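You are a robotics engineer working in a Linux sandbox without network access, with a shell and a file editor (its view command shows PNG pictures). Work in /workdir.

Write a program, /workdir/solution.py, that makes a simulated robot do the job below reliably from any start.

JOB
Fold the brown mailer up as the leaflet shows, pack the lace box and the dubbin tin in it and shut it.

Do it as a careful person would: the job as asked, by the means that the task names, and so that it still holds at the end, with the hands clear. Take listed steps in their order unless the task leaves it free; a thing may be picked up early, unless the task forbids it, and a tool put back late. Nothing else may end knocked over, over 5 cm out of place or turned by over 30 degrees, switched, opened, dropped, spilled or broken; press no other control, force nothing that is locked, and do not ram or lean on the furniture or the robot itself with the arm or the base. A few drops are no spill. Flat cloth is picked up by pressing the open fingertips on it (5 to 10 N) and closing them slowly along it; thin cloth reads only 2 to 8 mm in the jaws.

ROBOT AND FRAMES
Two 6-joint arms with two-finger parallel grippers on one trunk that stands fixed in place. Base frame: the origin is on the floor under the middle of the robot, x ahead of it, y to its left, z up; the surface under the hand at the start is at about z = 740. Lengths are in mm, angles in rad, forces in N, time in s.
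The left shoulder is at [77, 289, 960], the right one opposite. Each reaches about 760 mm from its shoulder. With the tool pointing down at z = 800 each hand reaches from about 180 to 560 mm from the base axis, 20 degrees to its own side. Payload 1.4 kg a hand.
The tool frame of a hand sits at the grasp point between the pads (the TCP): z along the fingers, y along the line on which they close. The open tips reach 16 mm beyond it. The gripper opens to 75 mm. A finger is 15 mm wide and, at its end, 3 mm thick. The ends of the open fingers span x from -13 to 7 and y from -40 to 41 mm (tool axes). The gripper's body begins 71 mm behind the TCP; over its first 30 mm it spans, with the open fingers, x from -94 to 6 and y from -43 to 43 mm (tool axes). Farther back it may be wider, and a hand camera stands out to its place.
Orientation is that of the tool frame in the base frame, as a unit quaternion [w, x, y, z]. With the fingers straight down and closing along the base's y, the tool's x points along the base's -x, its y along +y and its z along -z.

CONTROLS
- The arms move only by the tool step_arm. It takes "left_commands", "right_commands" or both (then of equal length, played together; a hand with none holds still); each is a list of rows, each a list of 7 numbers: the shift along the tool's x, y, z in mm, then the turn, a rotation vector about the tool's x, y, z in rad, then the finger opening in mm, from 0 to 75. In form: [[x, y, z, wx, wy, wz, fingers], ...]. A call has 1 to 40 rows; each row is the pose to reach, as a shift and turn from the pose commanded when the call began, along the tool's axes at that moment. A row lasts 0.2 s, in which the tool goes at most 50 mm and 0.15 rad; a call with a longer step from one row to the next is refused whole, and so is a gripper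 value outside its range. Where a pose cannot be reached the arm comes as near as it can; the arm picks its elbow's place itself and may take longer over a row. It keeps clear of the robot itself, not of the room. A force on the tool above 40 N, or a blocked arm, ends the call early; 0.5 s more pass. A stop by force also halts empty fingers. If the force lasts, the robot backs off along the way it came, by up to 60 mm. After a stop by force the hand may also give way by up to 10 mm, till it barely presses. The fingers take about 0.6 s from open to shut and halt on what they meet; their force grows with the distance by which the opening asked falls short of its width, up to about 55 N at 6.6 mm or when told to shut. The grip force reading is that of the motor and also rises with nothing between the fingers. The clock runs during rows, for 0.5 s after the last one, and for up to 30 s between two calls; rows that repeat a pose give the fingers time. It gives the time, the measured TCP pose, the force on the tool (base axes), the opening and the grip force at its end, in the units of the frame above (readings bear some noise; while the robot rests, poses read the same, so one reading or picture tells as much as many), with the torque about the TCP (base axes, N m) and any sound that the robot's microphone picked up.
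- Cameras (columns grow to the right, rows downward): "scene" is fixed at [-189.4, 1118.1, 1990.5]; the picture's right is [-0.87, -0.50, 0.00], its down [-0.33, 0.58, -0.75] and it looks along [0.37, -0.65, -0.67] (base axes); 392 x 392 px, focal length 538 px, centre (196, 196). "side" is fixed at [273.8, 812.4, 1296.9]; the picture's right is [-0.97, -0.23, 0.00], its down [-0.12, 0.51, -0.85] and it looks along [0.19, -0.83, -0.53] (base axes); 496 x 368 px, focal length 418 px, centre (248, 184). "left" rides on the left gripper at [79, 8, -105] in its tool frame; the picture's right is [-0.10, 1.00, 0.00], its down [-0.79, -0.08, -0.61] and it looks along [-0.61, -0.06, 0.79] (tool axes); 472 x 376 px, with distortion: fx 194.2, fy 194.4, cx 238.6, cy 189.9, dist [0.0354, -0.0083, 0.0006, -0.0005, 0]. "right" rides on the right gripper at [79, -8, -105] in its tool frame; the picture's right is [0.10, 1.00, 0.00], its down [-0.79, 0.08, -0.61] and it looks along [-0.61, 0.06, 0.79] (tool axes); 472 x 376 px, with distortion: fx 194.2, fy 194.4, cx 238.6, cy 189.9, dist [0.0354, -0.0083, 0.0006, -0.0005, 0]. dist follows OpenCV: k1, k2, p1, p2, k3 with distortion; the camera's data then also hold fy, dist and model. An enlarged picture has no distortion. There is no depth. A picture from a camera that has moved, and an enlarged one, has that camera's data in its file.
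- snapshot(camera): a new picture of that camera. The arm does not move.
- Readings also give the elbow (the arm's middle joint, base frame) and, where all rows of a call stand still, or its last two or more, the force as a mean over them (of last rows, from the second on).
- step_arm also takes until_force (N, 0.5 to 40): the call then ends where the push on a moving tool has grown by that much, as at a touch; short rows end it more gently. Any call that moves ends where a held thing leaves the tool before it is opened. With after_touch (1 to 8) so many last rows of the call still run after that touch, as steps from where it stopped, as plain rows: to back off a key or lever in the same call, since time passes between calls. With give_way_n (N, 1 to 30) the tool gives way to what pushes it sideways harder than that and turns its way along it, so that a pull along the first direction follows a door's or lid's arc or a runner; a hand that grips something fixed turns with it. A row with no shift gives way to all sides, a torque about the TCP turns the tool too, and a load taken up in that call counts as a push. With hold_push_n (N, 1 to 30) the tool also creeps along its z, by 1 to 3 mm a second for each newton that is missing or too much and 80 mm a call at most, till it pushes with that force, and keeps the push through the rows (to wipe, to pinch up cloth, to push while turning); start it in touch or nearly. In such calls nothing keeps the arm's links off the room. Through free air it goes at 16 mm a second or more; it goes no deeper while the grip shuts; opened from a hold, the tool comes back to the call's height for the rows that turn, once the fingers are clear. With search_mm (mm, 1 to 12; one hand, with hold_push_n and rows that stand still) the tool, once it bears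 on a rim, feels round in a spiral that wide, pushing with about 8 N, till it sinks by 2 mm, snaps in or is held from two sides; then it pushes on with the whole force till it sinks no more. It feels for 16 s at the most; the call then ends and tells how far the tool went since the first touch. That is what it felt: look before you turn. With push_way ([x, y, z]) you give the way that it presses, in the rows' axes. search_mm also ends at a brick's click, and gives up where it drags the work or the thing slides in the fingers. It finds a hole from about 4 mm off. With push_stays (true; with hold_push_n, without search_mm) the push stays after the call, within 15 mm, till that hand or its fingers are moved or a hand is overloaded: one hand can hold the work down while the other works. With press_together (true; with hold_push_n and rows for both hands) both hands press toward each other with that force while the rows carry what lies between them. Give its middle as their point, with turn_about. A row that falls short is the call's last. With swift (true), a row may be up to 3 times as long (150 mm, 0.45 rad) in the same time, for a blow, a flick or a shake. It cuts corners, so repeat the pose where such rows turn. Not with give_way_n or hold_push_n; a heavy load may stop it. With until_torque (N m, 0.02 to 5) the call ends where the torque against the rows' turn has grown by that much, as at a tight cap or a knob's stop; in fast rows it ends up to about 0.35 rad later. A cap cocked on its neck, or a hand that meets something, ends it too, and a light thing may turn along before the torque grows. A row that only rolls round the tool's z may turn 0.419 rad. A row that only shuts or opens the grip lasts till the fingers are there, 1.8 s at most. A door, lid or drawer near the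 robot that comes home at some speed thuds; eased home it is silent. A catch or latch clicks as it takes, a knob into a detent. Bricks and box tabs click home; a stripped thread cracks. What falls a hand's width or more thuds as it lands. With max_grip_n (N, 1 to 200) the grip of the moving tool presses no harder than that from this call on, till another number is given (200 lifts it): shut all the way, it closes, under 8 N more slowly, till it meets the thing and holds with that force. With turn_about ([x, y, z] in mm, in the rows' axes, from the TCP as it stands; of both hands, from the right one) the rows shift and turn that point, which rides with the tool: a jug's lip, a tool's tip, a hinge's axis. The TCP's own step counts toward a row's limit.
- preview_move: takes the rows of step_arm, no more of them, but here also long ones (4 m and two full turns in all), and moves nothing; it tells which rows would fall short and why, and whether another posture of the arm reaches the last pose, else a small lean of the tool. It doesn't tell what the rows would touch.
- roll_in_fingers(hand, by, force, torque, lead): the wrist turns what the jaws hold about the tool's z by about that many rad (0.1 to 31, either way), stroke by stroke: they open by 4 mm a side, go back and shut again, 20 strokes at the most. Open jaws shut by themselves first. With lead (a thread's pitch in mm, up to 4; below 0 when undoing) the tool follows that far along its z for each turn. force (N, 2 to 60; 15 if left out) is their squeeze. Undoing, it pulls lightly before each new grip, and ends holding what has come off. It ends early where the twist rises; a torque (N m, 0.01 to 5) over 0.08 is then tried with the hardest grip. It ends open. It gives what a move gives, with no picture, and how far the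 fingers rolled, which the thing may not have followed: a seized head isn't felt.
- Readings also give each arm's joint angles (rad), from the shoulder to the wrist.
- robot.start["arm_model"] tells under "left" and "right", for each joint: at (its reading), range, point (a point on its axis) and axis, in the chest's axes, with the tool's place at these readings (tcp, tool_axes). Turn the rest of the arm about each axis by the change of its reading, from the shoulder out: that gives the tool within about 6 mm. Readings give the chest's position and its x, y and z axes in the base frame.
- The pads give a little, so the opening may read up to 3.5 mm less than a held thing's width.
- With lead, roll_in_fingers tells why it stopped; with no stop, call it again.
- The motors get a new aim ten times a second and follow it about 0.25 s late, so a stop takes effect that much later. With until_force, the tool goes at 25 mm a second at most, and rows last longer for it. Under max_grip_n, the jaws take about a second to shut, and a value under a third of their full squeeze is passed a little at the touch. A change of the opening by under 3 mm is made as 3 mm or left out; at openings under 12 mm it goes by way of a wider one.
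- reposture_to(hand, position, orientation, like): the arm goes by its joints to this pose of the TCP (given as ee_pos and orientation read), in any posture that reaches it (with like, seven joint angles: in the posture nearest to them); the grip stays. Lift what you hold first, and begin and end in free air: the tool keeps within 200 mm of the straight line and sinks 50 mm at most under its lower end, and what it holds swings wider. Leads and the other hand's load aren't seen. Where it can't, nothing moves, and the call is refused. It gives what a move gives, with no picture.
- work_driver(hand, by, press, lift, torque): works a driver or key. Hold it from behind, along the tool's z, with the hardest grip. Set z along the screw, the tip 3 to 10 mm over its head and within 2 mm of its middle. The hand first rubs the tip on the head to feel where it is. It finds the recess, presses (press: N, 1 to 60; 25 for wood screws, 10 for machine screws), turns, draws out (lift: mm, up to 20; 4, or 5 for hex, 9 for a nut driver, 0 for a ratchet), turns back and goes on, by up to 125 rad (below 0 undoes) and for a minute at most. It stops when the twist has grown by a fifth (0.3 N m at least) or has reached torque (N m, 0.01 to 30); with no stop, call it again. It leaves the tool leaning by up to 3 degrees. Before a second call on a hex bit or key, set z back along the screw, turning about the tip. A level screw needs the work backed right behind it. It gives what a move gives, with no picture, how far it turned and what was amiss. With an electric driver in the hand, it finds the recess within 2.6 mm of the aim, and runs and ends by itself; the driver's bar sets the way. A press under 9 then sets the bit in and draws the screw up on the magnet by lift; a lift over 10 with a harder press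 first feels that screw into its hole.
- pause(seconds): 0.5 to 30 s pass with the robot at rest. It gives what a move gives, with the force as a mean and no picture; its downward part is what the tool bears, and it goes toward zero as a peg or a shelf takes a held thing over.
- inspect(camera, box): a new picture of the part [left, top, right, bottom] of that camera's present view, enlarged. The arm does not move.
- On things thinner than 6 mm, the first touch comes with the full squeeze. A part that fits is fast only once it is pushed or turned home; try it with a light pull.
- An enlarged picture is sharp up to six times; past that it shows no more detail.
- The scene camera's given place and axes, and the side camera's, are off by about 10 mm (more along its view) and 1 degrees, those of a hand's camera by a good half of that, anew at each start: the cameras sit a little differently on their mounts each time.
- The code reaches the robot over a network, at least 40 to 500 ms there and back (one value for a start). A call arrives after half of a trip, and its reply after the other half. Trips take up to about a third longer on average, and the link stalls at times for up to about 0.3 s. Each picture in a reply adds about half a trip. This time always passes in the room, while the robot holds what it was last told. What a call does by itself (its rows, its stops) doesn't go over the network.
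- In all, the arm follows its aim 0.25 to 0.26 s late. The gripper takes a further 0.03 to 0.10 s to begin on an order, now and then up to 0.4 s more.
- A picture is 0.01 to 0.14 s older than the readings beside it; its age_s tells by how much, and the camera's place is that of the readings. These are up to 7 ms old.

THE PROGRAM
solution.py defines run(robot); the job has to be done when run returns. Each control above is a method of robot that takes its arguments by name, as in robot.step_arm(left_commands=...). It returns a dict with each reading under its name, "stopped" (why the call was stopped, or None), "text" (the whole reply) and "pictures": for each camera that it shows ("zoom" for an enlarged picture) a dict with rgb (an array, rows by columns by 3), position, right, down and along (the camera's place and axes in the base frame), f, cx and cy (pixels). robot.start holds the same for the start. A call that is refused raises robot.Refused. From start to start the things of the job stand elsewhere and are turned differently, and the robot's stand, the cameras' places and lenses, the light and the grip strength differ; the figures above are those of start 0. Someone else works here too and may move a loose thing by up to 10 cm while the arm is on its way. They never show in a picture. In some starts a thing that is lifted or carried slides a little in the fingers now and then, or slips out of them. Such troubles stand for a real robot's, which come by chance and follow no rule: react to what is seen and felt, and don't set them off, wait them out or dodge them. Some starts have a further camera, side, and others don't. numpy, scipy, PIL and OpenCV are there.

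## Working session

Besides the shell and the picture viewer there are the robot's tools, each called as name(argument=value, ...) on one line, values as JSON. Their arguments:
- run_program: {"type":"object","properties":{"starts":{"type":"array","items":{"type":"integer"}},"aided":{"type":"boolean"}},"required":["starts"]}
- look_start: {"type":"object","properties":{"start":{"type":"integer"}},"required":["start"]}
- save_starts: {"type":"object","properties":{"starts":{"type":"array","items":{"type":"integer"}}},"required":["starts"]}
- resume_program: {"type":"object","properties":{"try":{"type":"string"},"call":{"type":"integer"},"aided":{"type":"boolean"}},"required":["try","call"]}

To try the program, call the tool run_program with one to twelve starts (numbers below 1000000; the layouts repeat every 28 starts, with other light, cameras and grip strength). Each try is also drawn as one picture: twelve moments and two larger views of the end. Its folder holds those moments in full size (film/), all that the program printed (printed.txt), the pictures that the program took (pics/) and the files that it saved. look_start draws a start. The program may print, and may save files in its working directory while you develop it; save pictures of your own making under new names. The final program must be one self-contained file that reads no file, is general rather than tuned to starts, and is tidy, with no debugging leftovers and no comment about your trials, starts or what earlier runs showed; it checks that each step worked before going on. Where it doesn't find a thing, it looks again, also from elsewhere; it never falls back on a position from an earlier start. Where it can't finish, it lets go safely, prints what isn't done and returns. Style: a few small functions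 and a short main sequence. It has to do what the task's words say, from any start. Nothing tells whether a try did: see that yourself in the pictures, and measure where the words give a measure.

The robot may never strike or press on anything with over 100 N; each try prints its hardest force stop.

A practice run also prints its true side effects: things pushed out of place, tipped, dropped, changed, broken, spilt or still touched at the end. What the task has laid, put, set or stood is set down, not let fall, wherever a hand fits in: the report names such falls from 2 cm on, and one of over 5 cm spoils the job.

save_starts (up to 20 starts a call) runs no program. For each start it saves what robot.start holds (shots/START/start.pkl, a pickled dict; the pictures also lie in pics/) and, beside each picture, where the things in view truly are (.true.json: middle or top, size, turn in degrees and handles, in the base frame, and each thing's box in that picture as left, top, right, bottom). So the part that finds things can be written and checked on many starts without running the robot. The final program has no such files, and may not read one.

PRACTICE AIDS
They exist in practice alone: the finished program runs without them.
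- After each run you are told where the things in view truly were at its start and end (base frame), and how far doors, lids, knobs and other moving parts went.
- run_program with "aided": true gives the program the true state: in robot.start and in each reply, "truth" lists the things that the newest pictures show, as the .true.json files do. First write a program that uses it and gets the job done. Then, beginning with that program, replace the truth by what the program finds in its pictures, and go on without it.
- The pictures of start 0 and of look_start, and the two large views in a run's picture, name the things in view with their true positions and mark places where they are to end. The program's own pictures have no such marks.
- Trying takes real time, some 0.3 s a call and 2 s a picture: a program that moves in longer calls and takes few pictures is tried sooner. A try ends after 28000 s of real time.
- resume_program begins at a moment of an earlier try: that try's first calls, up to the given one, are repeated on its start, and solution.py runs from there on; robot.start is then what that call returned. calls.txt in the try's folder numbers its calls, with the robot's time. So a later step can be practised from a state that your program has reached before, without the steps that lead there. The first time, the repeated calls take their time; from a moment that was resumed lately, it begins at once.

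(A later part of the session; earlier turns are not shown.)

```bash
cd /workdir; cat src/a_geom.py src/b_arm.py src/c_vis.py src/d_card.py
```

```text
import cv2
import numpy as np
from scipy.ndimage import map_coordinates
from scipy.optimize import least_squares
from scipy.spatial.transform import Rotation

inv, norm = np.linalg.inv, np.linalg.norm


class Failed(Exception):
    """A step that could not be completed."""


# ---------------------------------------------------------------- poses

def pose(p=(0, 0, 0), R=np.eye(3)):
    T = np.eye(4)
    T[:3, :3], T[:3, 3] = R, p
    return T


def rot(v):
    return cv2.Rodrigues(np.array(v, float))[0]


def rotvec(R):
    return Rotation.from_matrix(R).as_rotvec()


def rx(deg):
    return rot([np.radians(deg), 0, 0])


def ry(deg):
    return rot([0, np.radians(deg), 0])


def rz(deg):
    return rot([0, 0, np.radians(deg)])


def apply(T, P):
    return np.asarray(P, float) @ T[:3, :3].T + T[:3, 3]


def twist(x):
    """A small displacement: three shifts in mm and three turns in degrees."""
    return pose(x[:3], rot(np.radians(x[3:6])))


def untwist(T):
    return np.r_[T[:3, 3], np.degrees(rotvec(T[:3, :3]))]


def between(A, B, t):
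    return pose(A[:3, 3] + t * (B[:3, 3] - A[:3, 3]), A[:3, :3] @ rot(t * rotvec(A[:3, :3].T @ B[:3, :3])))


def heading(T):
    return np.degrees(np.arctan2(T[1, 0], T[0, 0]))


def wrap(deg):
    return (deg + 180) % 360 - 180


# ---------------------------------------------------------------- arms

SIDE = {'left': 1, 'right': -1}
OTHER = {'left': 'right', 'right': 'left'}
Q_LOW = np.array([-2.58, -1.535, .035, -1.535, .035, -2.059])
Q_HIGH = np.array([3.02, 2.059, 3.054, 1.535, 3.106, 2.059])
MASSES = [(1, (0, 0, 132), 1.47), (2, (-54, 0, 121), .98), (3, (-54, 0, 58), .47), (4, (0, 0, 5), .4), (5, (0, 0, 60), .75)]
SOFTNESS = np.array([.0038, .004, .0035, .056, .05, .05])
FLEX = np.radians([.05, .05, .05, .4, .4, .4])
DOWN = np.diag([-1., 1, -1])
TIP = pose((0, 0, 16))


def joint_axes(s):
    return np.array([(0, 0, -s), (0, 1, 0), (0, 1, 0), (0, 1, 0), (-s, 0, 0), (0, 0, -s)], float)


def links(s, q):
    """The frames of the six links and of the TCP; s is 1 for the left arm and -1 for the right."""
    places = [(60, 300 * s, 960), (20, 0, 0), (0, 0, 264), (-60, 0, 245), (0, 0, 74), (0, 0, 0)]
    T, out = np.eye(4), []
    for p, axis, angle in zip(places, joint_axes(s), q - [0, 0, 0, 0, np.pi / 2, 0]):
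        T = T @ pose(p, rot(axis * angle))
        out.append(T)
    return out + [T @ pose((44, 0, 166.6))]


def solve_joints(s, T):
    """The joint angles for a TCP pose, and their margin in rad (negative where it is out of reach)."""
    R = T[:3, :3]
    w = T[:3, 3] - R @ [44, 0, 166.6] - [60, 300 * s, 960]
    azimuth = np.arctan2(w[1], w[0])
    Z = rot([0, 0, -azimuth])
    w, z = Z @ w, Z @ R[:, 2]
    pitch, yaw = np.arctan2(z[0], z[2]) % (2 * np.pi), np.arcsin(np.clip(z[1], -1, 1))
    r, u, fore = w[0] - 74 * np.sin(pitch) - 20, w[2] - 74 * np.cos(pitch), np.hypot(60, 245)
    c = (r * r + u * u - 264 ** 2 - fore ** 2) / (2 * 264 * fore)
    bend = np.arccos(np.clip(c, -1, 1))
    shoulder = np.arctan2(r, u) - np.arctan2(fore * np.sin(bend), 264 + fore * np.cos(bend))
    elbow = bend + np.arctan2(60, 245)
    M = (rot([0, pitch, 0]) @ rot([-yaw, 0, 0])).T @ Z @ R
    q = np.array([-s * azimuth, shoulder, elbow, pitch - shoulder - elbow, np.pi / 2 + s * yaw, -s * np.arctan2(M[1, 0], M[0, 0])])
    return q, min((q - Q_LOW).min(), (Q_HIGH - q).min(), bend - .3 if c < 1 else .7 - c)


def gravity_torque(s, q):
    L = links(s, q)
    weights = np.array([[*apply(L[k], p), 1] for k, p, _ in MASSES]) * np.array([[m] for *_, m in MASSES])
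    beyond = np.cumsum(weights[::-1], 0)[::-1]
    torque = np.zeros(6)
    for j in range(1, 5):
        x, y, _ = beyond[j - 1, :3] - beyond[j - 1, 3] * L[j][:3, 3]
        torque[j] = L[j][:3, :3] @ joint_axes(s)[j] @ [-y, x, 0] * 9.81e-3
    return torque


class Arm:
    """One arm with its errors: joint zeros (6), camera mount (6), foot (3) and sag (2)."""
    SPREAD = np.array([2.] * 6 + [4, 6, 7, 1.5, 1.5, 2.] + [3, 6, 1.5] + [.02, .2])

    def __init__(self, name, start):
        self.name, self.s, self.errors = name, SIDE[name], np.zeros(17)
        self.given_mount = inv(self.read(start)) @ camera_pose(start['pictures'][name])
        self.command, self.gap = self.read(start), start[name + '_finger_gap']

    def read(self, reply):
        w, x, y, z = reply[self.name + '_orientation']
        return pose(reply[self.name + '_ee_pos'], Rotation.from_quat([x, y, z, w]).as_matrix())

    def joints(self, reply):
        return np.delete(np.array(reply[self.name + '_joint angles'], float), 2)

    def bend(self, q, e):
        give = np.repeat([.05 + e[15], .5 + e[16]], 3)
        return np.radians(e[:6] + give * gravity_torque(self.s, q))

    def true(self, q, e=None):
        """Where the fingertips really are at these joint readings."""
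        e = self.errors if e is None else e
        return pose(e[12:15]) @ links(self.s, q + self.bend(q, e))[-1] @ TIP

    def mount(self, e=None):
        """The camera in the fingertip frame."""
        return inv(TIP) @ self.given_mount @ twist((self.errors if e is None else e)[6:12])

    def solve(self, T):
        """The joint readings that put the fingertips at T, and their margin."""
        q, margin = solve_joints(self.s, pose(-self.errors[12:15]) @ T @ inv(TIP))
        q = q - self.bend(q, self.errors)
        return q, min(margin, (q - Q_LOW).min(), (Q_HIGH - q).min())

    def aim(self, T):
        q, margin = self.solve(T)
        if margin < 0:
            raise Failed(f'the {self.name} hand cannot reach {np.round(T[:3, 3])} {np.round(q, 2)}')
        return links(self.s, q)[-1]

    def torques(self, q, force, point=(0, 0, 0)):
        L = links(self.s, q)
        tip = apply(L[-1] @ TIP, point)
        return np.array([L[j][:3, :3] @ axis @ np.cross(tip - L[j][:3, 3], force) for j, axis in enumerate(joint_axes(self.s))]) / 1000

    def pressing(self, T, force, point=(0, 0, 0)):
        """The pose to ask for so that the soft arm, with its fingertips at T, presses with this force at a point of them."""
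        q = self.solve(T)[0]
        return self.true(q + SOFTNESS * self.torques(q, force, point))

    def target(self):
        return self.true(solve_joints(self.s, self.command)[0])

    def swing(self, A, B):
        """A path from A to B that is straight in the joints."""
        a, b = self.solve(A)[0], self.solve(B)[0]
        return [self.true(a + (b - a) * t) for t in np.linspace(0, 1, int(abs(a - b).max() / .1) + 2)[1:-1]] + [B]


def spaced(A, path, step, turn):
    out = []
    for B in path:
        n = int(max(norm(B[:3, 3] - A[:3, 3]) / step, norm(rotvec(A[:3, :3].T @ B[:3, :3])) / turn) - 1e-6) + 1
        out += [between(A, B, (k + 1) / n) for k in range(n)]
        A = B
    return out


class Rig:
    """Both arms, moved by the true poses of their fingertips."""

    def __init__(self, robot):
        self.robot, self.reply, self.clicks = robot, robot.start, 0
        self.arms = {h: Arm(h, robot.start) for h in SIDE}

    def at(self, h):
        arm, q = self.arms[h], self.arms[h].joints(self.reply)
        return arm.true(q + FLEX * arm.torques(q, self.force(h)))

    def force(self, h):
        return np.array(self.reply[h + '_contact_force'])

    def move(self, paths, gaps=None, step=30, turn=.12, rest=0, **options):
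        """Plays paths (hand: pose or list of poses) together; returns why the robot stopped, if it did."""
        rows = {}
        for h in {**paths, **(gaps or {})}:
            arm, path = self.arms[h], paths.get(h)
            arm.gap = (gaps or {}).get(h, arm.gap)
            path = [] if path is None else spaced(arm.target(), path if isinstance(path, list) else [path], step, turn)
            rows[h] = [arm.aim(T) for T in path] or [arm.command]
        n = max(map(len, rows.values())) + rest
        for k in range(0, n, 40):
            if self.play({h: (r + r[-1:] * n)[k:min(n, k + 40)] for h, r in rows.items()}, options):
                return self.reply['stopped']

    def play(self, rows, options):
        commands = {}
        for h, path in rows.items():
            steps = [inv(self.arms[h].command) @ T for T in path]
            commands[h + '_commands'] = [np.r_[T[:3, 3], rotvec(T[:3, :3]), self.arms[h].gap].tolist() for T in steps]
        self.reply = self.robot.step_arm(**commands, **options)
        self.clicks += str(self.reply.get('heard')).count('click')
        for h, arm in self.arms.items():
            arm.command = arm.read(self.reply) if self.reply['stopped'] else rows.get(h, [arm.command])[-1]
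        return self.reply['stopped']

    def look(self, camera):
        """A new picture; that of a hand's camera carries the arm's joint readings."""
        picture = self.robot.snapshot(camera=camera)['pictures'][camera]
        if camera in SIDE:
            picture.update(hand=camera, joints=self.arms[camera].joints(self.reply))
        return picture

    def eye(self, picture, e=None):
        """Where the camera of this picture really was."""
        if 'hand' not in picture:
            return camera_pose(picture)
        arm = self.arms[picture['hand']]
        return arm.true(picture['joints'], e) @ arm.mount(e)


# ---------------------------------------------------------------- the flat blank and the cameras

TABLE, CARD = 740., 3.
HALF = np.array([
    (0, -111), (7, -113.5), (10.5, -121.7), (95, -121.7), (95, -120), (125, -118), (150, -103.5), (150, -66), (146, -62),
    (98, -62), (98, -60.3), (161.5, -60.3), (161.5, -56.8), (229, -53.8), (229, -43), (232, -42), (232, -22), (229, -21),
    (229, 21), (232, 22), (232, 42), (229, 43), (229, 53.8), (161.5, 56.8), (161.5, 60.3), (98, 60.3), (98, 62), (146, 62),
    (150, 66), (150, 103.5), (125, 118), (95, 120), (88, 123), (101, 128.5), (113, 137.5), (128, 153.5), (141, 173),
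    (141, 212), (88, 229), (87.5, 236.4), (82, 236.4), (82, 275), (80, 283), (76, 289), (70, 292.5), (63, 293.5), (0, 293.5)])
OUTLINE = np.vstack([HALF, (HALF * [-1, 1])[-2:0:-1]])


def camera_pose(c):
    return pose(c['position'], Rotation.from_matrix(np.c_[c['right'], c['down'], c['along']]).as_matrix())


def pixels(c, P):
    """Projects points given in the camera's frame."""
    z = np.maximum(P[..., 2], 1.)
    x, y = P[..., 0] / z, P[..., 1] / z
    if 'dist' in c:
        k, r = c['dist'], np.minimum(x * x + y * y, 3.)
        g = 1 + k[0] * r + k[1] * r * r
        x, y = x * g + 2 * k[2] * x * y + k[3] * (r + 2 * x * x), y * g + k[2] * (r + 2 * y * y) + 2 * k[3] * x * y
    return np.stack([c['f'] * x + c['cx'] - .5, c.get('fy', c['f']) * y + c['cy'] - .5], -1)


def sample(image, u):
    return map_coordinates(image, [u[..., 1], u[..., 0]], order=1, cval=np.nan)


def shades(c):
    """How brown (above 0) or teal (below 0) each pixel is, and its red level."""
    if 'shades' not in c:
        rgb = cv2.GaussianBlur(c['rgb'].astype(np.float32), (0, 0), .6)
        c['shades'] = (rgb[..., 0] - rgb[..., 1]) / (rgb.sum(2) + 20), rgb[..., 0]
    return c['shades']


def rim(polygon, step=4.):
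    """Points along the longer edges of a polygon, with their outward normals."""
    P, N = [], []
    for a, b in zip(polygon, np.roll(polygon, -1, 0)):
        length = norm(b - a)
        if length >= 8:
            n = int(length / step)
            P += [[*(a + (b - a) * (k + .5) / n), 0] for k in range(n)]
            N += [[(b - a)[1] / length, (a - b)[0] / length, 0]] * n
    return np.array(P), np.array(N)


def across(c, X, P, along, out, reach):
    """Short pixel lines across a model's edge: their middles, directions, offsets and points."""
    u = pixels(c, apply(X, P))
    t = pixels(c, apply(X, P + along)) - u
    n = np.c_[t[:, 1], -t[:, 0]] / (norm(t, axis=1)[:, None] + 1e-9)
    n *= np.sign(((pixels(c, apply(X, P + out)) - u) * n).sum(1))[:, None]
    s = np.arange(-reach - 4, reach + 4.1, .5)
    return u, n, s[8:-8], u[:, None] + n[:, None] * s[None, :, None]


def peak(d, s):
    """The offset and height of the top of each row of d."""
    d = np.nan_to_num(d)
    i, k = np.arange(len(d)), np.clip(d.argmax(1), 1, d.shape[1] - 2)
    a, b, c = d[i, k - 1], d[i, k], d[i, k + 1]
    return s[k] + .25 * np.clip((a - c) / np.minimum(a - 2 * b + c, -1e-6), -1, 1), b


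def card_edges(c, X, P, N, reach):
    """Where the picture turns from card to table across these edge points."""
    u, n, s, lines = across(c, X, P, np.cross([0, 0, 1], N), N, reach)
    hue, red = (sample(m, lines) for m in shades(c))
    drop = np.where((hue[:, 2:-14] > .02) & (hue[:, 16:] < -.05), 1 - red[:, 9:-7] / red[:, 7:-9], 0)
    offset, height = peak(drop, s)
    ok = (height > .08) & (apply(X, P)[:, 2] > 20)
    return P[ok], (u + n * offset[:, None])[ok], n[ok]


def edge_misses(c, X, edges):
    P, found, n = edges
    return ((pixels(c, apply(X, P)) - found) * n).sum(1)


def fit_outline(c, X, reaches=(26, 20, 14, 10, 6, 4, 3, 2)):
    """Refines X, the flat blank in the camera's frame; also gives the weight matrix of its error."""
    P, N = rim(OUTLINE)
    P, N = (v[(abs(abs(P[:, 1]) - 61) > 2) | (abs(P[:, 0]) > 150)] for v in (P, N))
    for reach in reaches:
        edges = card_edges(c, X, P, N, reach)
        if len(edges[0]) < 70:
            return None
        hold = np.repeat([reach * .1 if reach > 5 else .02, .05], 3)
        fit = least_squares(lambda x: np.r_[edge_misses(c, twist(x) @ X, edges), x * hold], np.zeros(6), loss='cauchy', f_scale=reach / 5)
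        X = twist(fit.x) @ X
    if np.median(abs(fit.fun[:-6])) > .5:
        return None
    spread = inv(fit.jac.T @ fit.jac) * 1.5 ** 2 + np.diag([.6, .6, .6, .15, .15, .15]) ** 2
    return X, np.linalg.cholesky(inv(spread)).T


def finger_edges(arm, pictures):
    """The outline of the open fingers in the hand's pictures, which ties the camera to the fingertips."""
    c = pictures[0]
    green = cv2.GaussianBlur(np.mean([p['rgb'][..., 1] for p in pictures], 0), (0, 0), .6)
    z = np.r_[np.arange(-24., -3, 2), np.arange(-62., -31, 2)]
    side = np.c_[0 * z + 6, 37.5 + np.interp(z, [-68, -27, 0], [24.4, 7.4, 3.1]), z]
    slope = np.c_[0 * z, np.where(z > -27, -.16, -.41), 0 * z + 1]
    P = np.vstack([side, [(6, 39.2, .3)] * 6])
    along = np.vstack([slope, [(0, 1, 0)] * 6])
    out = np.array([(0, 1, 0)] * len(z) + [(0, 0, 1)] * 6)
    P, along, out = (np.vstack([v, v * [1, -1, 1]]) for v in (P, along, out))
    X = inv(arm.mount())
    for reach in (24, 16, 10, 5, 3):
        u, n, s, lines = across(c, X, P, along, out, reach)
        g = sample(green, lines)
        offset, height = peak((g[:, 10:-6] - g[:, 6:-10]) / g[:, 6:-10], s)
        ok = (height > .1) & ((out[:, 2] == 0) | (reach < 12))
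        edges = P[ok], (u + n * offset[:, None])[ok], n[ok]
        fit = least_squares(lambda x: np.r_[edge_misses(c, twist(x) @ X, edges), x * np.repeat([.1, .5], 3)], np.zeros(6), loss='cauchy', f_scale=reach / 5)
        X = twist(fit.x) @ X
    return edges


def on_table(x):
    """The mailer's frame from its place and heading: x to its right, y to its back, z up from the top of its floor."""
    return pose((x[0], x[1], TABLE + CARD), rz(x[2]))


def calibrate(rig, views, M):
    """Fits both arms' errors and the blank's place to views (picture, blank in the camera, weight)."""
    own = {h: [v[0] for v in views if v[0]['hand'] == h] for h in SIDE}
    fingers = {h: finger_edges(rig.arms[h], own[h]) for h in SIDE}

    def misses(x):
        e = {'left': x[3:20], 'right': x[20:]}
        out = [W @ untwist(inv(rig.eye(c, e[c['hand']])) @ on_table(x) @ inv(X)) for c, X, W in views]
        for h, arm in rig.arms.items():
            out += [e[h] / Arm.SPREAD, edge_misses(own[h][0], inv(arm.mount(e[h])), fingers[h])]
        return np.concatenate(out)

    fit = least_squares(misses, np.r_[M[:2, 3], heading(M), np.zeros(34)], loss='soft_l1', f_scale=1.5, ftol=1e-4)
    rig.arms['left'].errors, rig.arms['right'].errors = fit.x[3:20], fit.x[20:]
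    return on_table(fit.x), np.sqrt((fit.fun[:6 * len(views)].reshape(-1, 6) ** 2).mean(1))


def hand(h, p, lean=0., tip=0., roll=0.):
    """A fingertip pose, written for the right hand (the left is its mirror image) with x to the right and y ahead.
    At rest the fingers point down and the camera faces the robot. roll swings the camera to the hand's own side,
    then tip points the fingers away from the robot and lean points them at the middle."""
    s = -SIDE[h]
    return pose((s * p[0], p[1], p[2]), ry(s * lean) @ rx(tip) @ rz(s * roll + 90) @ DOWN)


# ---------------------------------------------------------------- the mailer's panels

def panels():
    """Each panel's parent, a point of its crease, its way outward and its outline, all on the flat blank."""
    def whole(half):
        return half + [(-x, y) for x, y in half[::-1]]

    out = {'floor': (None, (0, 0), (0, 1), whole([(98, -59), (98, 59)])),
           'front': ('floor', (0, -59), (0, -1), whole([(10.5, -121.7), (95, -121.7), (95, -59)])),
           'back': ('floor', (0, 59), (0, 1), whole([(95, 59), (95, 122)])),
           'lid': ('back', (0, 122), (0, 1), whole([(87.5, 122), (87.5, 236.4)])),
           'tuck': ('lid', (0, 236.4), (0, 1), whole([(82, 236.4), (82, 275), (76, 289), (63, 293.5)]))}
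    ear = [(95, 62), (146, 62), (150, 66), (150, 103.5), (125, 118), (95, 120)]
    for h, s in SIDE.items():
        for name, parent, shape in (
                ('outer', 'floor', [(98.3, -60.3), (161.3, -60.3), (161.3, 60.3), (98.3, 60.3)]),
                ('top', h + ' outer', [(161.3, -56.8), (168.1, -56.8), (168.1, 56.8), (161.3, 56.8)]),
                ('inner', h + ' top', [(168.1, -56.5), (229, -53.8), (229, 53.8), (168.1, 56.5)]),
                ('front ear', 'front', [(x, -y) for x, y in ear[::-1]]), ('back ear', 'back', ear),
                ('wing', 'lid', [(87.3, 123), (101, 128.5), (113, 137.5), (128, 153.5), (141, 173), (141, 212), (87.3, 229)])):
            out[f'{h} {name}'] = (parent, (-s * shape[0][0], 0), (-s, 0), [(-s * x, y) for x, y in shape])
    return out


PANELS = panels()


def folded(name, angles):
    """The move that takes a panel from the flat blank to its place at these crease angles."""
    parent, point, way, _ = PANELS[name]
    if parent is None:
        return np.eye(4)
    crease = pose((*point, -CARD / 2))
    turn = rot(np.radians(angles.get(name, 0.)) * np.array([way[1], -way[0], 0]))
    return folded(parent, angles) @ crease @ pose(R=turn) @ inv(crease)
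```

```bash
cd /workdir; cat src/e_see.py src/f_bench.py
```

```text
# ---------------------------------------------------------------- seeing the part-folded mailer

def counterclockwise(polygon):
    P = np.array(polygon, float)
    return P if cv2.contourArea(P.astype(np.float32), True) > 0 else P[::-1]


RIMS = {name: rim(counterclockwise(panel[3])) for name, panel in PANELS.items()}
CORNERS = {name: np.array([(x, y, z) for x, y in panel[3] for z in (0, -CARD)]) for name, panel in PANELS.items()}


def covered(c, X, angles):
    """The pixels that the mailer would cover, X being its frame as seen from the camera."""
    mask = np.zeros(c['rgb'].shape[:2], np.uint8)
    for name in PANELS:
        P = apply(X @ folded(name, angles), np.vstack([CORNERS[name], RIMS[name][0][::6]]))
        P = P[P[:, 2] > 15]
        if len(P) > 2:
            cv2.fillConvexPoly(mask, cv2.convexHull((pixels(c, P) * 8).astype(np.int32)), 1, shift=3)
    return mask


def silhouette(c, X, angles, reach, near):
    """For each panel, the rim points that stand against the table, and where the picture shows them."""
    mask, out = covered(c, X, angles), {}
    tint = cv2.GaussianBlur(c['rgb'][..., 0].astype(np.float32) - c['rgb'][..., 1], (0, 0), .7)
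    for name, (P, N) in RIMS.items():
        Y, along = X @ folded(name, angles), np.cross([0, 0, 1], N)
        u, n, _, _ = across(c, Y, P, along, N, reach)
        P = P - np.outer(((pixels(c, apply(Y, P - [0, 0, CARD])) - u) * n).sum(1) > 0, [0, 0, CARD])
        u, n, s, lines = across(c, Y, P, along, N, reach)
        hue, t = sample(shades(c)[0], lines), sample(tint, lines)
        offset, height = peak(np.where((hue[:, 4:-12] > .02) & (hue[:, 13:-3] < -.05), t[:, 7:-9] - t[:, 9:-7], 0), s)
        ok = (height > 4) & (apply(Y, P)[:, 2] > 40) & (norm(apply(Y, P), axis=1) < near) & (sample(mask.astype(np.float32), u + 2.5 * n) < .5)
        if ok.any():
            out[name] = P[ok], (u + n * offset[:, None])[ok], n[ok]
    return out


def likeness(views, M, angles):
    """Card that the model covers, less table that it covers."""
    hues = [shades(c)[0][covered(c, inv(E) @ M, angles) > 0] for c, E in views]
    return sum((hue > .02).sum() - 2 * (hue < -.05).sum() for hue in hues)


def fit_mailer(views, M, angles, doubt, near=600):
    """Refines the mailer's place and the crease angles named in doubt (name: degrees) from views (picture, camera).
    Also gives the spread of the place, in mm at a corner of the floor."""
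    angles, names = dict(angles), list(doubt)
    for name in [name for name in names if doubt[name] > 10] * 2:
        tries = angles.get(name, 0) + np.linspace(-1, 1, 21) * 2 * doubt[name]
        angles[name] = max(tries, key=lambda a: likeness(views, M, {**angles, name: a}) - abs(a - tries[10]))
    x0 = np.r_[M[:2, 3], heading(M), [angles.get(name, 0) for name in names]]
    x, spread = x0, np.r_[10, 10, 5, [doubt[name] for name in names]]

    def misses(x, edges, scale):
        now = {**angles, **dict(zip(names, x[3:]))}
        off = [edge_misses(c, inv(E) @ on_table(x) @ folded(name, now), e) for (c, E), own in zip(views, edges) for name, e in own.items()]
        return np.concatenate([(x - x0) / spread] + [np.sign(r) * scale * np.sqrt(np.log1p((r / scale) ** 2)) for r in off])

    for reach in (16, 10, 6, 4, 3):
        edges = [silhouette(c, inv(E) @ on_table(x), {**angles, **dict(zip(names, x[3:]))}, reach, near) for c, E in views]
        fit = least_squares(misses, x, args=(edges, max(1, reach / 4)), bounds=(x0 - 3 * spread, x0 + 3 * spread), ftol=1e-3)
        x = fit.x
    variance = np.diag(np.linalg.pinv(fit.jac.T @ fit.jac)) * 9
    return on_table(x), {**angles, **dict(zip(names, x[3:]))}, np.sqrt(variance[:3] @ [1, 1, 4])


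CELL = 4.
GRID = np.stack(np.meshgrid(np.arange(80., 880, CELL), np.arange(-660., 760, CELL), indexing='ij'), -1)


def from_above(c, E, image, z=TABLE):
    """An image of this picture laid out on the grid of the table; zero where it doesn't show."""
    P = apply(inv(E), np.dstack([GRID, np.full(GRID.shape[:2], z)]))
    return np.nan_to_num(sample(image.astype(np.float32), pixels(c, P))) * (P[..., 2] > 40)


def search_blank(views):
    """The place at which the flat blank's shape best matches the views, and the share of it that agrees."""
    seen = np.clip(sum(from_above(c, E, 1. * (shades(c)[0] > .02) - (shades(c)[0] < -.05)) for c, E in views), -1, 1)
    seen, best = cv2.copyMakeBorder(seen.astype(np.float32), 82, 82, 82, 82, cv2.BORDER_CONSTANT), (0, None)
    for turn in range(-180, 180, 4):
        shape = np.zeros((165, 165), np.uint8)
        cv2.fillPoly(shape, [np.int32((OUTLINE @ rz(turn)[:2, :2].T / CELL + 82)[:, ::-1] * 8)], 1, shift=3)
        shape = 2. * shape - cv2.dilate(shape, np.ones((13, 13)))
        score = cv2.matchTemplate(seen, shape.astype(np.float32), cv2.TM_CCORR) / abs(shape).sum()
        if score.max() > best[0]:
            best = score.max(), on_table([*GRID.reshape(-1, 2)[score.argmax()], turn])
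    return best[1], best[0]


# ---------------------------------------------------------------- working on the mailer

class Bench(Rig):
    """The arms and the mailer. Places are measured from the middle of the mailer's floor, along those of its axes
    that point most nearly to the moving hand's own side (x) and away from the robot (y)."""

    def __init__(self, robot):
        super().__init__(robot)
        self.M, self.angles = None, {}

    @property
    def frame(self):
        return self.M @ pose(R=rz(-90 - 90 * round(heading(self.M) / 90)))

    def spot(self, h, p, tilt, force=(0, 0, 0), pad=0.):
        """The pose that puts the fingertips, or the pad this far outward of their middle, at p, pressing with this force."""
        point = np.array([0, pad * SIDE[h], 0])
        T = self.frame @ hand(h, p, *tilt) @ pose(-point)
        return self.arms[h].pressing(T, self.frame[:3, :3] @ (np.array(force) * [-SIDE[h], 1, 1]), point)

    def where(self, h, pad=0.):
        return apply(inv(self.frame) @ self.at(h), (0, pad * SIDE[h], 0)) * [-SIDE[h], 1, 1]

    def push(self, h):
        """The force with which the hand pushes."""
        return self.force(h) @ self.frame[:3, :3] * [SIDE[h], -1, -1]

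    def travel(self, poses, gaps=None):
        """Swings the hands through free air."""
        self.move({h: self.arms[h].swing(self.arms[h].target(), T) for h, T in poses.items()}, gaps, step=45, turn=.14)

    def rise(self, heights):
        self.move({h: pose((0, 0, up)) @ self.at(h) for h, up in heights.items()}, step=20)

    def hold(self, h, p, tilt, newtons, height=50, brace=0):
        """Comes down on the card and pins it to the table."""
        self.travel({h: self.spot(h, (*p, height), tilt)}, {h: 0})
        self.move({h: self.spot(h, (*p, 12), tilt)}, step=20)
        for n in np.arange(0, newtons + 10, 3.):
            self.move({h: self.spot(h, (*p, 3), tilt, (-brace * n / newtons, 0, -n))}, step=4)
            if -self.push(h)[2] > newtons - 2:
                break

    def measure(self, hands, doubt=None, near=600):
        """Updates the mailer's place and the doubted crease angles from the hands' cameras."""
        pictures = [self.look(h) for h in hands]
        views = [(c, self.eye(c)) for c in pictures]
        self.M, self.angles, spread = fit_mailer(views, self.M, self.angles, doubt or {}, near)
        return spread


def pin(bench, h, p, up=0., force=(0, 0, 0)):
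    """The leaning fingertip over the place p of the table, turned so that the hand stays in reach."""
    swing = SIDE[h] * np.clip((p[0] - 380) * .3, -45, 30)
    return bench.arms[h].pressing(on_table([*p[:2], swing - 90]) @ hand(h, (0, 0, up), 40), np.array(force))


def slide(bench, shift):
    """Slides the flat blank under one fingertip."""
    start = apply(bench.M, (0, 20, 0))
    h = 'left' if start[1] + shift[1] / 2 > 0 else 'right'
    line = start + np.outer(np.linspace(0, 1.1, int(norm(shift) / 10) + 2), [*shift, 0])
    force = np.array([*(4 * shift / norm(shift)), -10])
    bench.travel({h: pin(bench, h, start, 40), OTHER[h]: lookout(bench, OTHER[h], 230)}, {h: 0})
    bench.move({h: [pin(bench, h, start, up) for up in (20, 6)] + [pin(bench, h, start, 0, (0, 0, -n)) for n in (1, 5, 10)] +
                [pin(bench, h, p, 0, force) for p in line] + [pin(bench, h, line[-1], 0, force * k) for k in (1, .6, .2)] +
                [pin(bench, h, line[-1], up) for up in (15, 50)]}, step=40)
    bench.M = pose((*shift, 0)) @ bench.M


def best_stroke(M, turn):
    """The hand and the arc along which it can turn the blank the farthest by pushing one of its edges."""
    P, N = rim(OUTLINE, 8)
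    best = (0, 0)
    for p, n in zip(P, N):
        lever, start = np.sign(turn) * np.cross(n, p)[2], p + 12 * n
        if lever > 150 and cv2.pointPolygonTest(OUTLINE.astype(np.float32), tuple(start[:2]), True) < -11:
            arc = np.array([M[:3, 3] + rz(a) @ M[:3, :3] @ start for a in np.linspace(0, turn + 4 * np.sign(turn), int(abs(turn) / 3) + 3)])
            for h, s in SIDE.items():
                fine = (abs(arc[:, 0] - 385) < 178) & (s * (arc[:, 1] - M[1, 3]) > 70) & (norm(arc[:, :2] - [60, 300 * s], axis=1) < 540)
                count = np.cumprod(fine).sum()
                if (count, lever) > best[:2]:
                    best = count, lever, h, arc[:count]
    return best[2:]


def swivel(bench, turn):
    """Turns the flat blank about one fingertip, which pins its middle, by pushing an edge with the other."""
    h, arc = best_stroke(bench.M, turn)
    o, middle = OTHER[h], bench.M[:3, 3]

    def at(p, up, force=(0, 0, 0)):
        T = on_table([*p[:2], -90]) @ hand(h, (0, 0, up), 8, np.clip((p[0] - 400) / 5, 0, 30), 35)
        return bench.arms[h].pressing(T, np.array(force))

    pull = np.gradient(arc, axis=0)
    pull = 3 * pull / norm(pull, axis=1)[:, None] - [0, 0, 3]
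    pushes = [at(arc[0], up) for up in (25, 10, 2, -3)] + [at(p, -3, f) for p, f in zip(arc[[0, *range(len(arc))]], [(0, 0, -3), *pull])]
    pins = [pin(bench, o, middle, up) for up in (20, 6)] + [pin(bench, o, middle, 0, (0, 0, -n)) for n in np.minimum(7, 1 + 3 * np.arange(len(pushes) - 2))]
    bench.travel({h: at(arc[0], 50), o: pin(bench, o, middle, 40)}, {h: 0, o: 0})
    bench.move({h: pushes + [at(arc[-1], up) for up in (-3, -3, 10, 50)], o: pins + [pins[-1]] + [pin(bench, o, middle, up) for up in (0, 15, 50)]}, step=45)


def lookout(bench, h, out=150):
    """A pose beside the mailer from which the hand's camera sees it."""
    x, y = np.clip(bench.M[:2, 3], [340, -60], [420, 120])
    return on_table([x, y, -90]) @ hand(h, (out, -30, 130), 15)


def find_blank(bench):
    bench.travel({h: lookout(bench, h) for h in SIDE})
    views = [(c, bench.eye(c)) for c in map(bench.look, SIDE)]
    bench.M = fit_mailer(views, search_blank(views)[0], {}, {})[0]


def lay_out(bench, place, note=lambda *a: 0):
    """Brings the flat blank to this place with its lid to the left."""
    for _ in range(14):
        shift, turn = place - bench.M[:2, 3], -heading(bench.M)
        if norm(shift) > (14 if abs(turn) < 5 else 35):
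            slide(bench, shift)
        elif abs(turn) >= 5:
            swivel(bench, turn)
        else:
            return
        find_blank(bench); note(shift, turn)
    raise Failed('the blank would not slide into place')


def polar(hinge, r, angle, under=0., y=0.):
    """The point of a flap that is r from its hinge (x, z) and so far under it, and the way in which the flap rises."""
    s, c = np.sin(np.radians(angle)), np.cos(np.radians(angle))
    return np.array([hinge[0] + r * c + under * s, y, hinge[1] + r * s - under * c]), np.array([-s, 0, c])


def prise(bench, h, hinge, edge, y, lean, push):
    """The pad of the outer finger pushes a flap's edge toward its hinge and carries it up, till it slips off."""
    def at(p, force=(0, 0, 0)):
        return bench.spot(h, p, (lean,), force, 37.5)

    def arc(angle):
        p, up = polar((hinge, low), edge - hinge, angle, y=y)
        return at(p, up * min(4, angle / 4) + np.array([-up[2], 0, up[0]]) * push * (1 - angle / 150))

    bench.travel({h: at((edge + 9, y, 45))}, {h: 75})
    bench.move({h: [at((edge + 9, y, z)) for z in (20, 8, 3, -1, -3, -5, -6)]}, rest=1)
    low = bench.where(h, 37.5)[2]
    bench.move({h: [at((edge, y, low), (-4, 0, -1)), at((edge, y, low), (-push, 0, -2))]}, step=5)
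    for first in (0, 18, 36):
        bench.move({h: [arc(first + angle) for angle in (6, 12, 18)]}, step=3.5)
        p = bench.where(h, 37.5)
        print('   arc', first + 18, p, bench.push(h))  #dev
        if np.hypot(p[0] - hinge, p[2] - low) < edge - hinge - 12:
            break
    bench.move({h: [at(p + [2, 0, 0]), at((edge + 12, y, p[2] + 5)), at((edge + 20, y, 70))]}, step=15)


def raise_flap(bench, h, name, hinge, edge, y):
    """Creases a flap that lies flat, until the fingertips fit under it."""
    for lean, push in [(8, 24), (30, 14)] * 3:
        prise(bench, h, hinge, edge, y, lean, push)
        bench.travel({h: bench.spot(h, (edge - 25, -10, 85), (40, 20))}, {h: 0})
        bench.angles[name] = 8
        seen(bench, (h,), {name: 11}, 260)  #dev
        if bench.angles[name] > 8:
            return
    raise Failed(f'the {name} flap would not come off the table')
```

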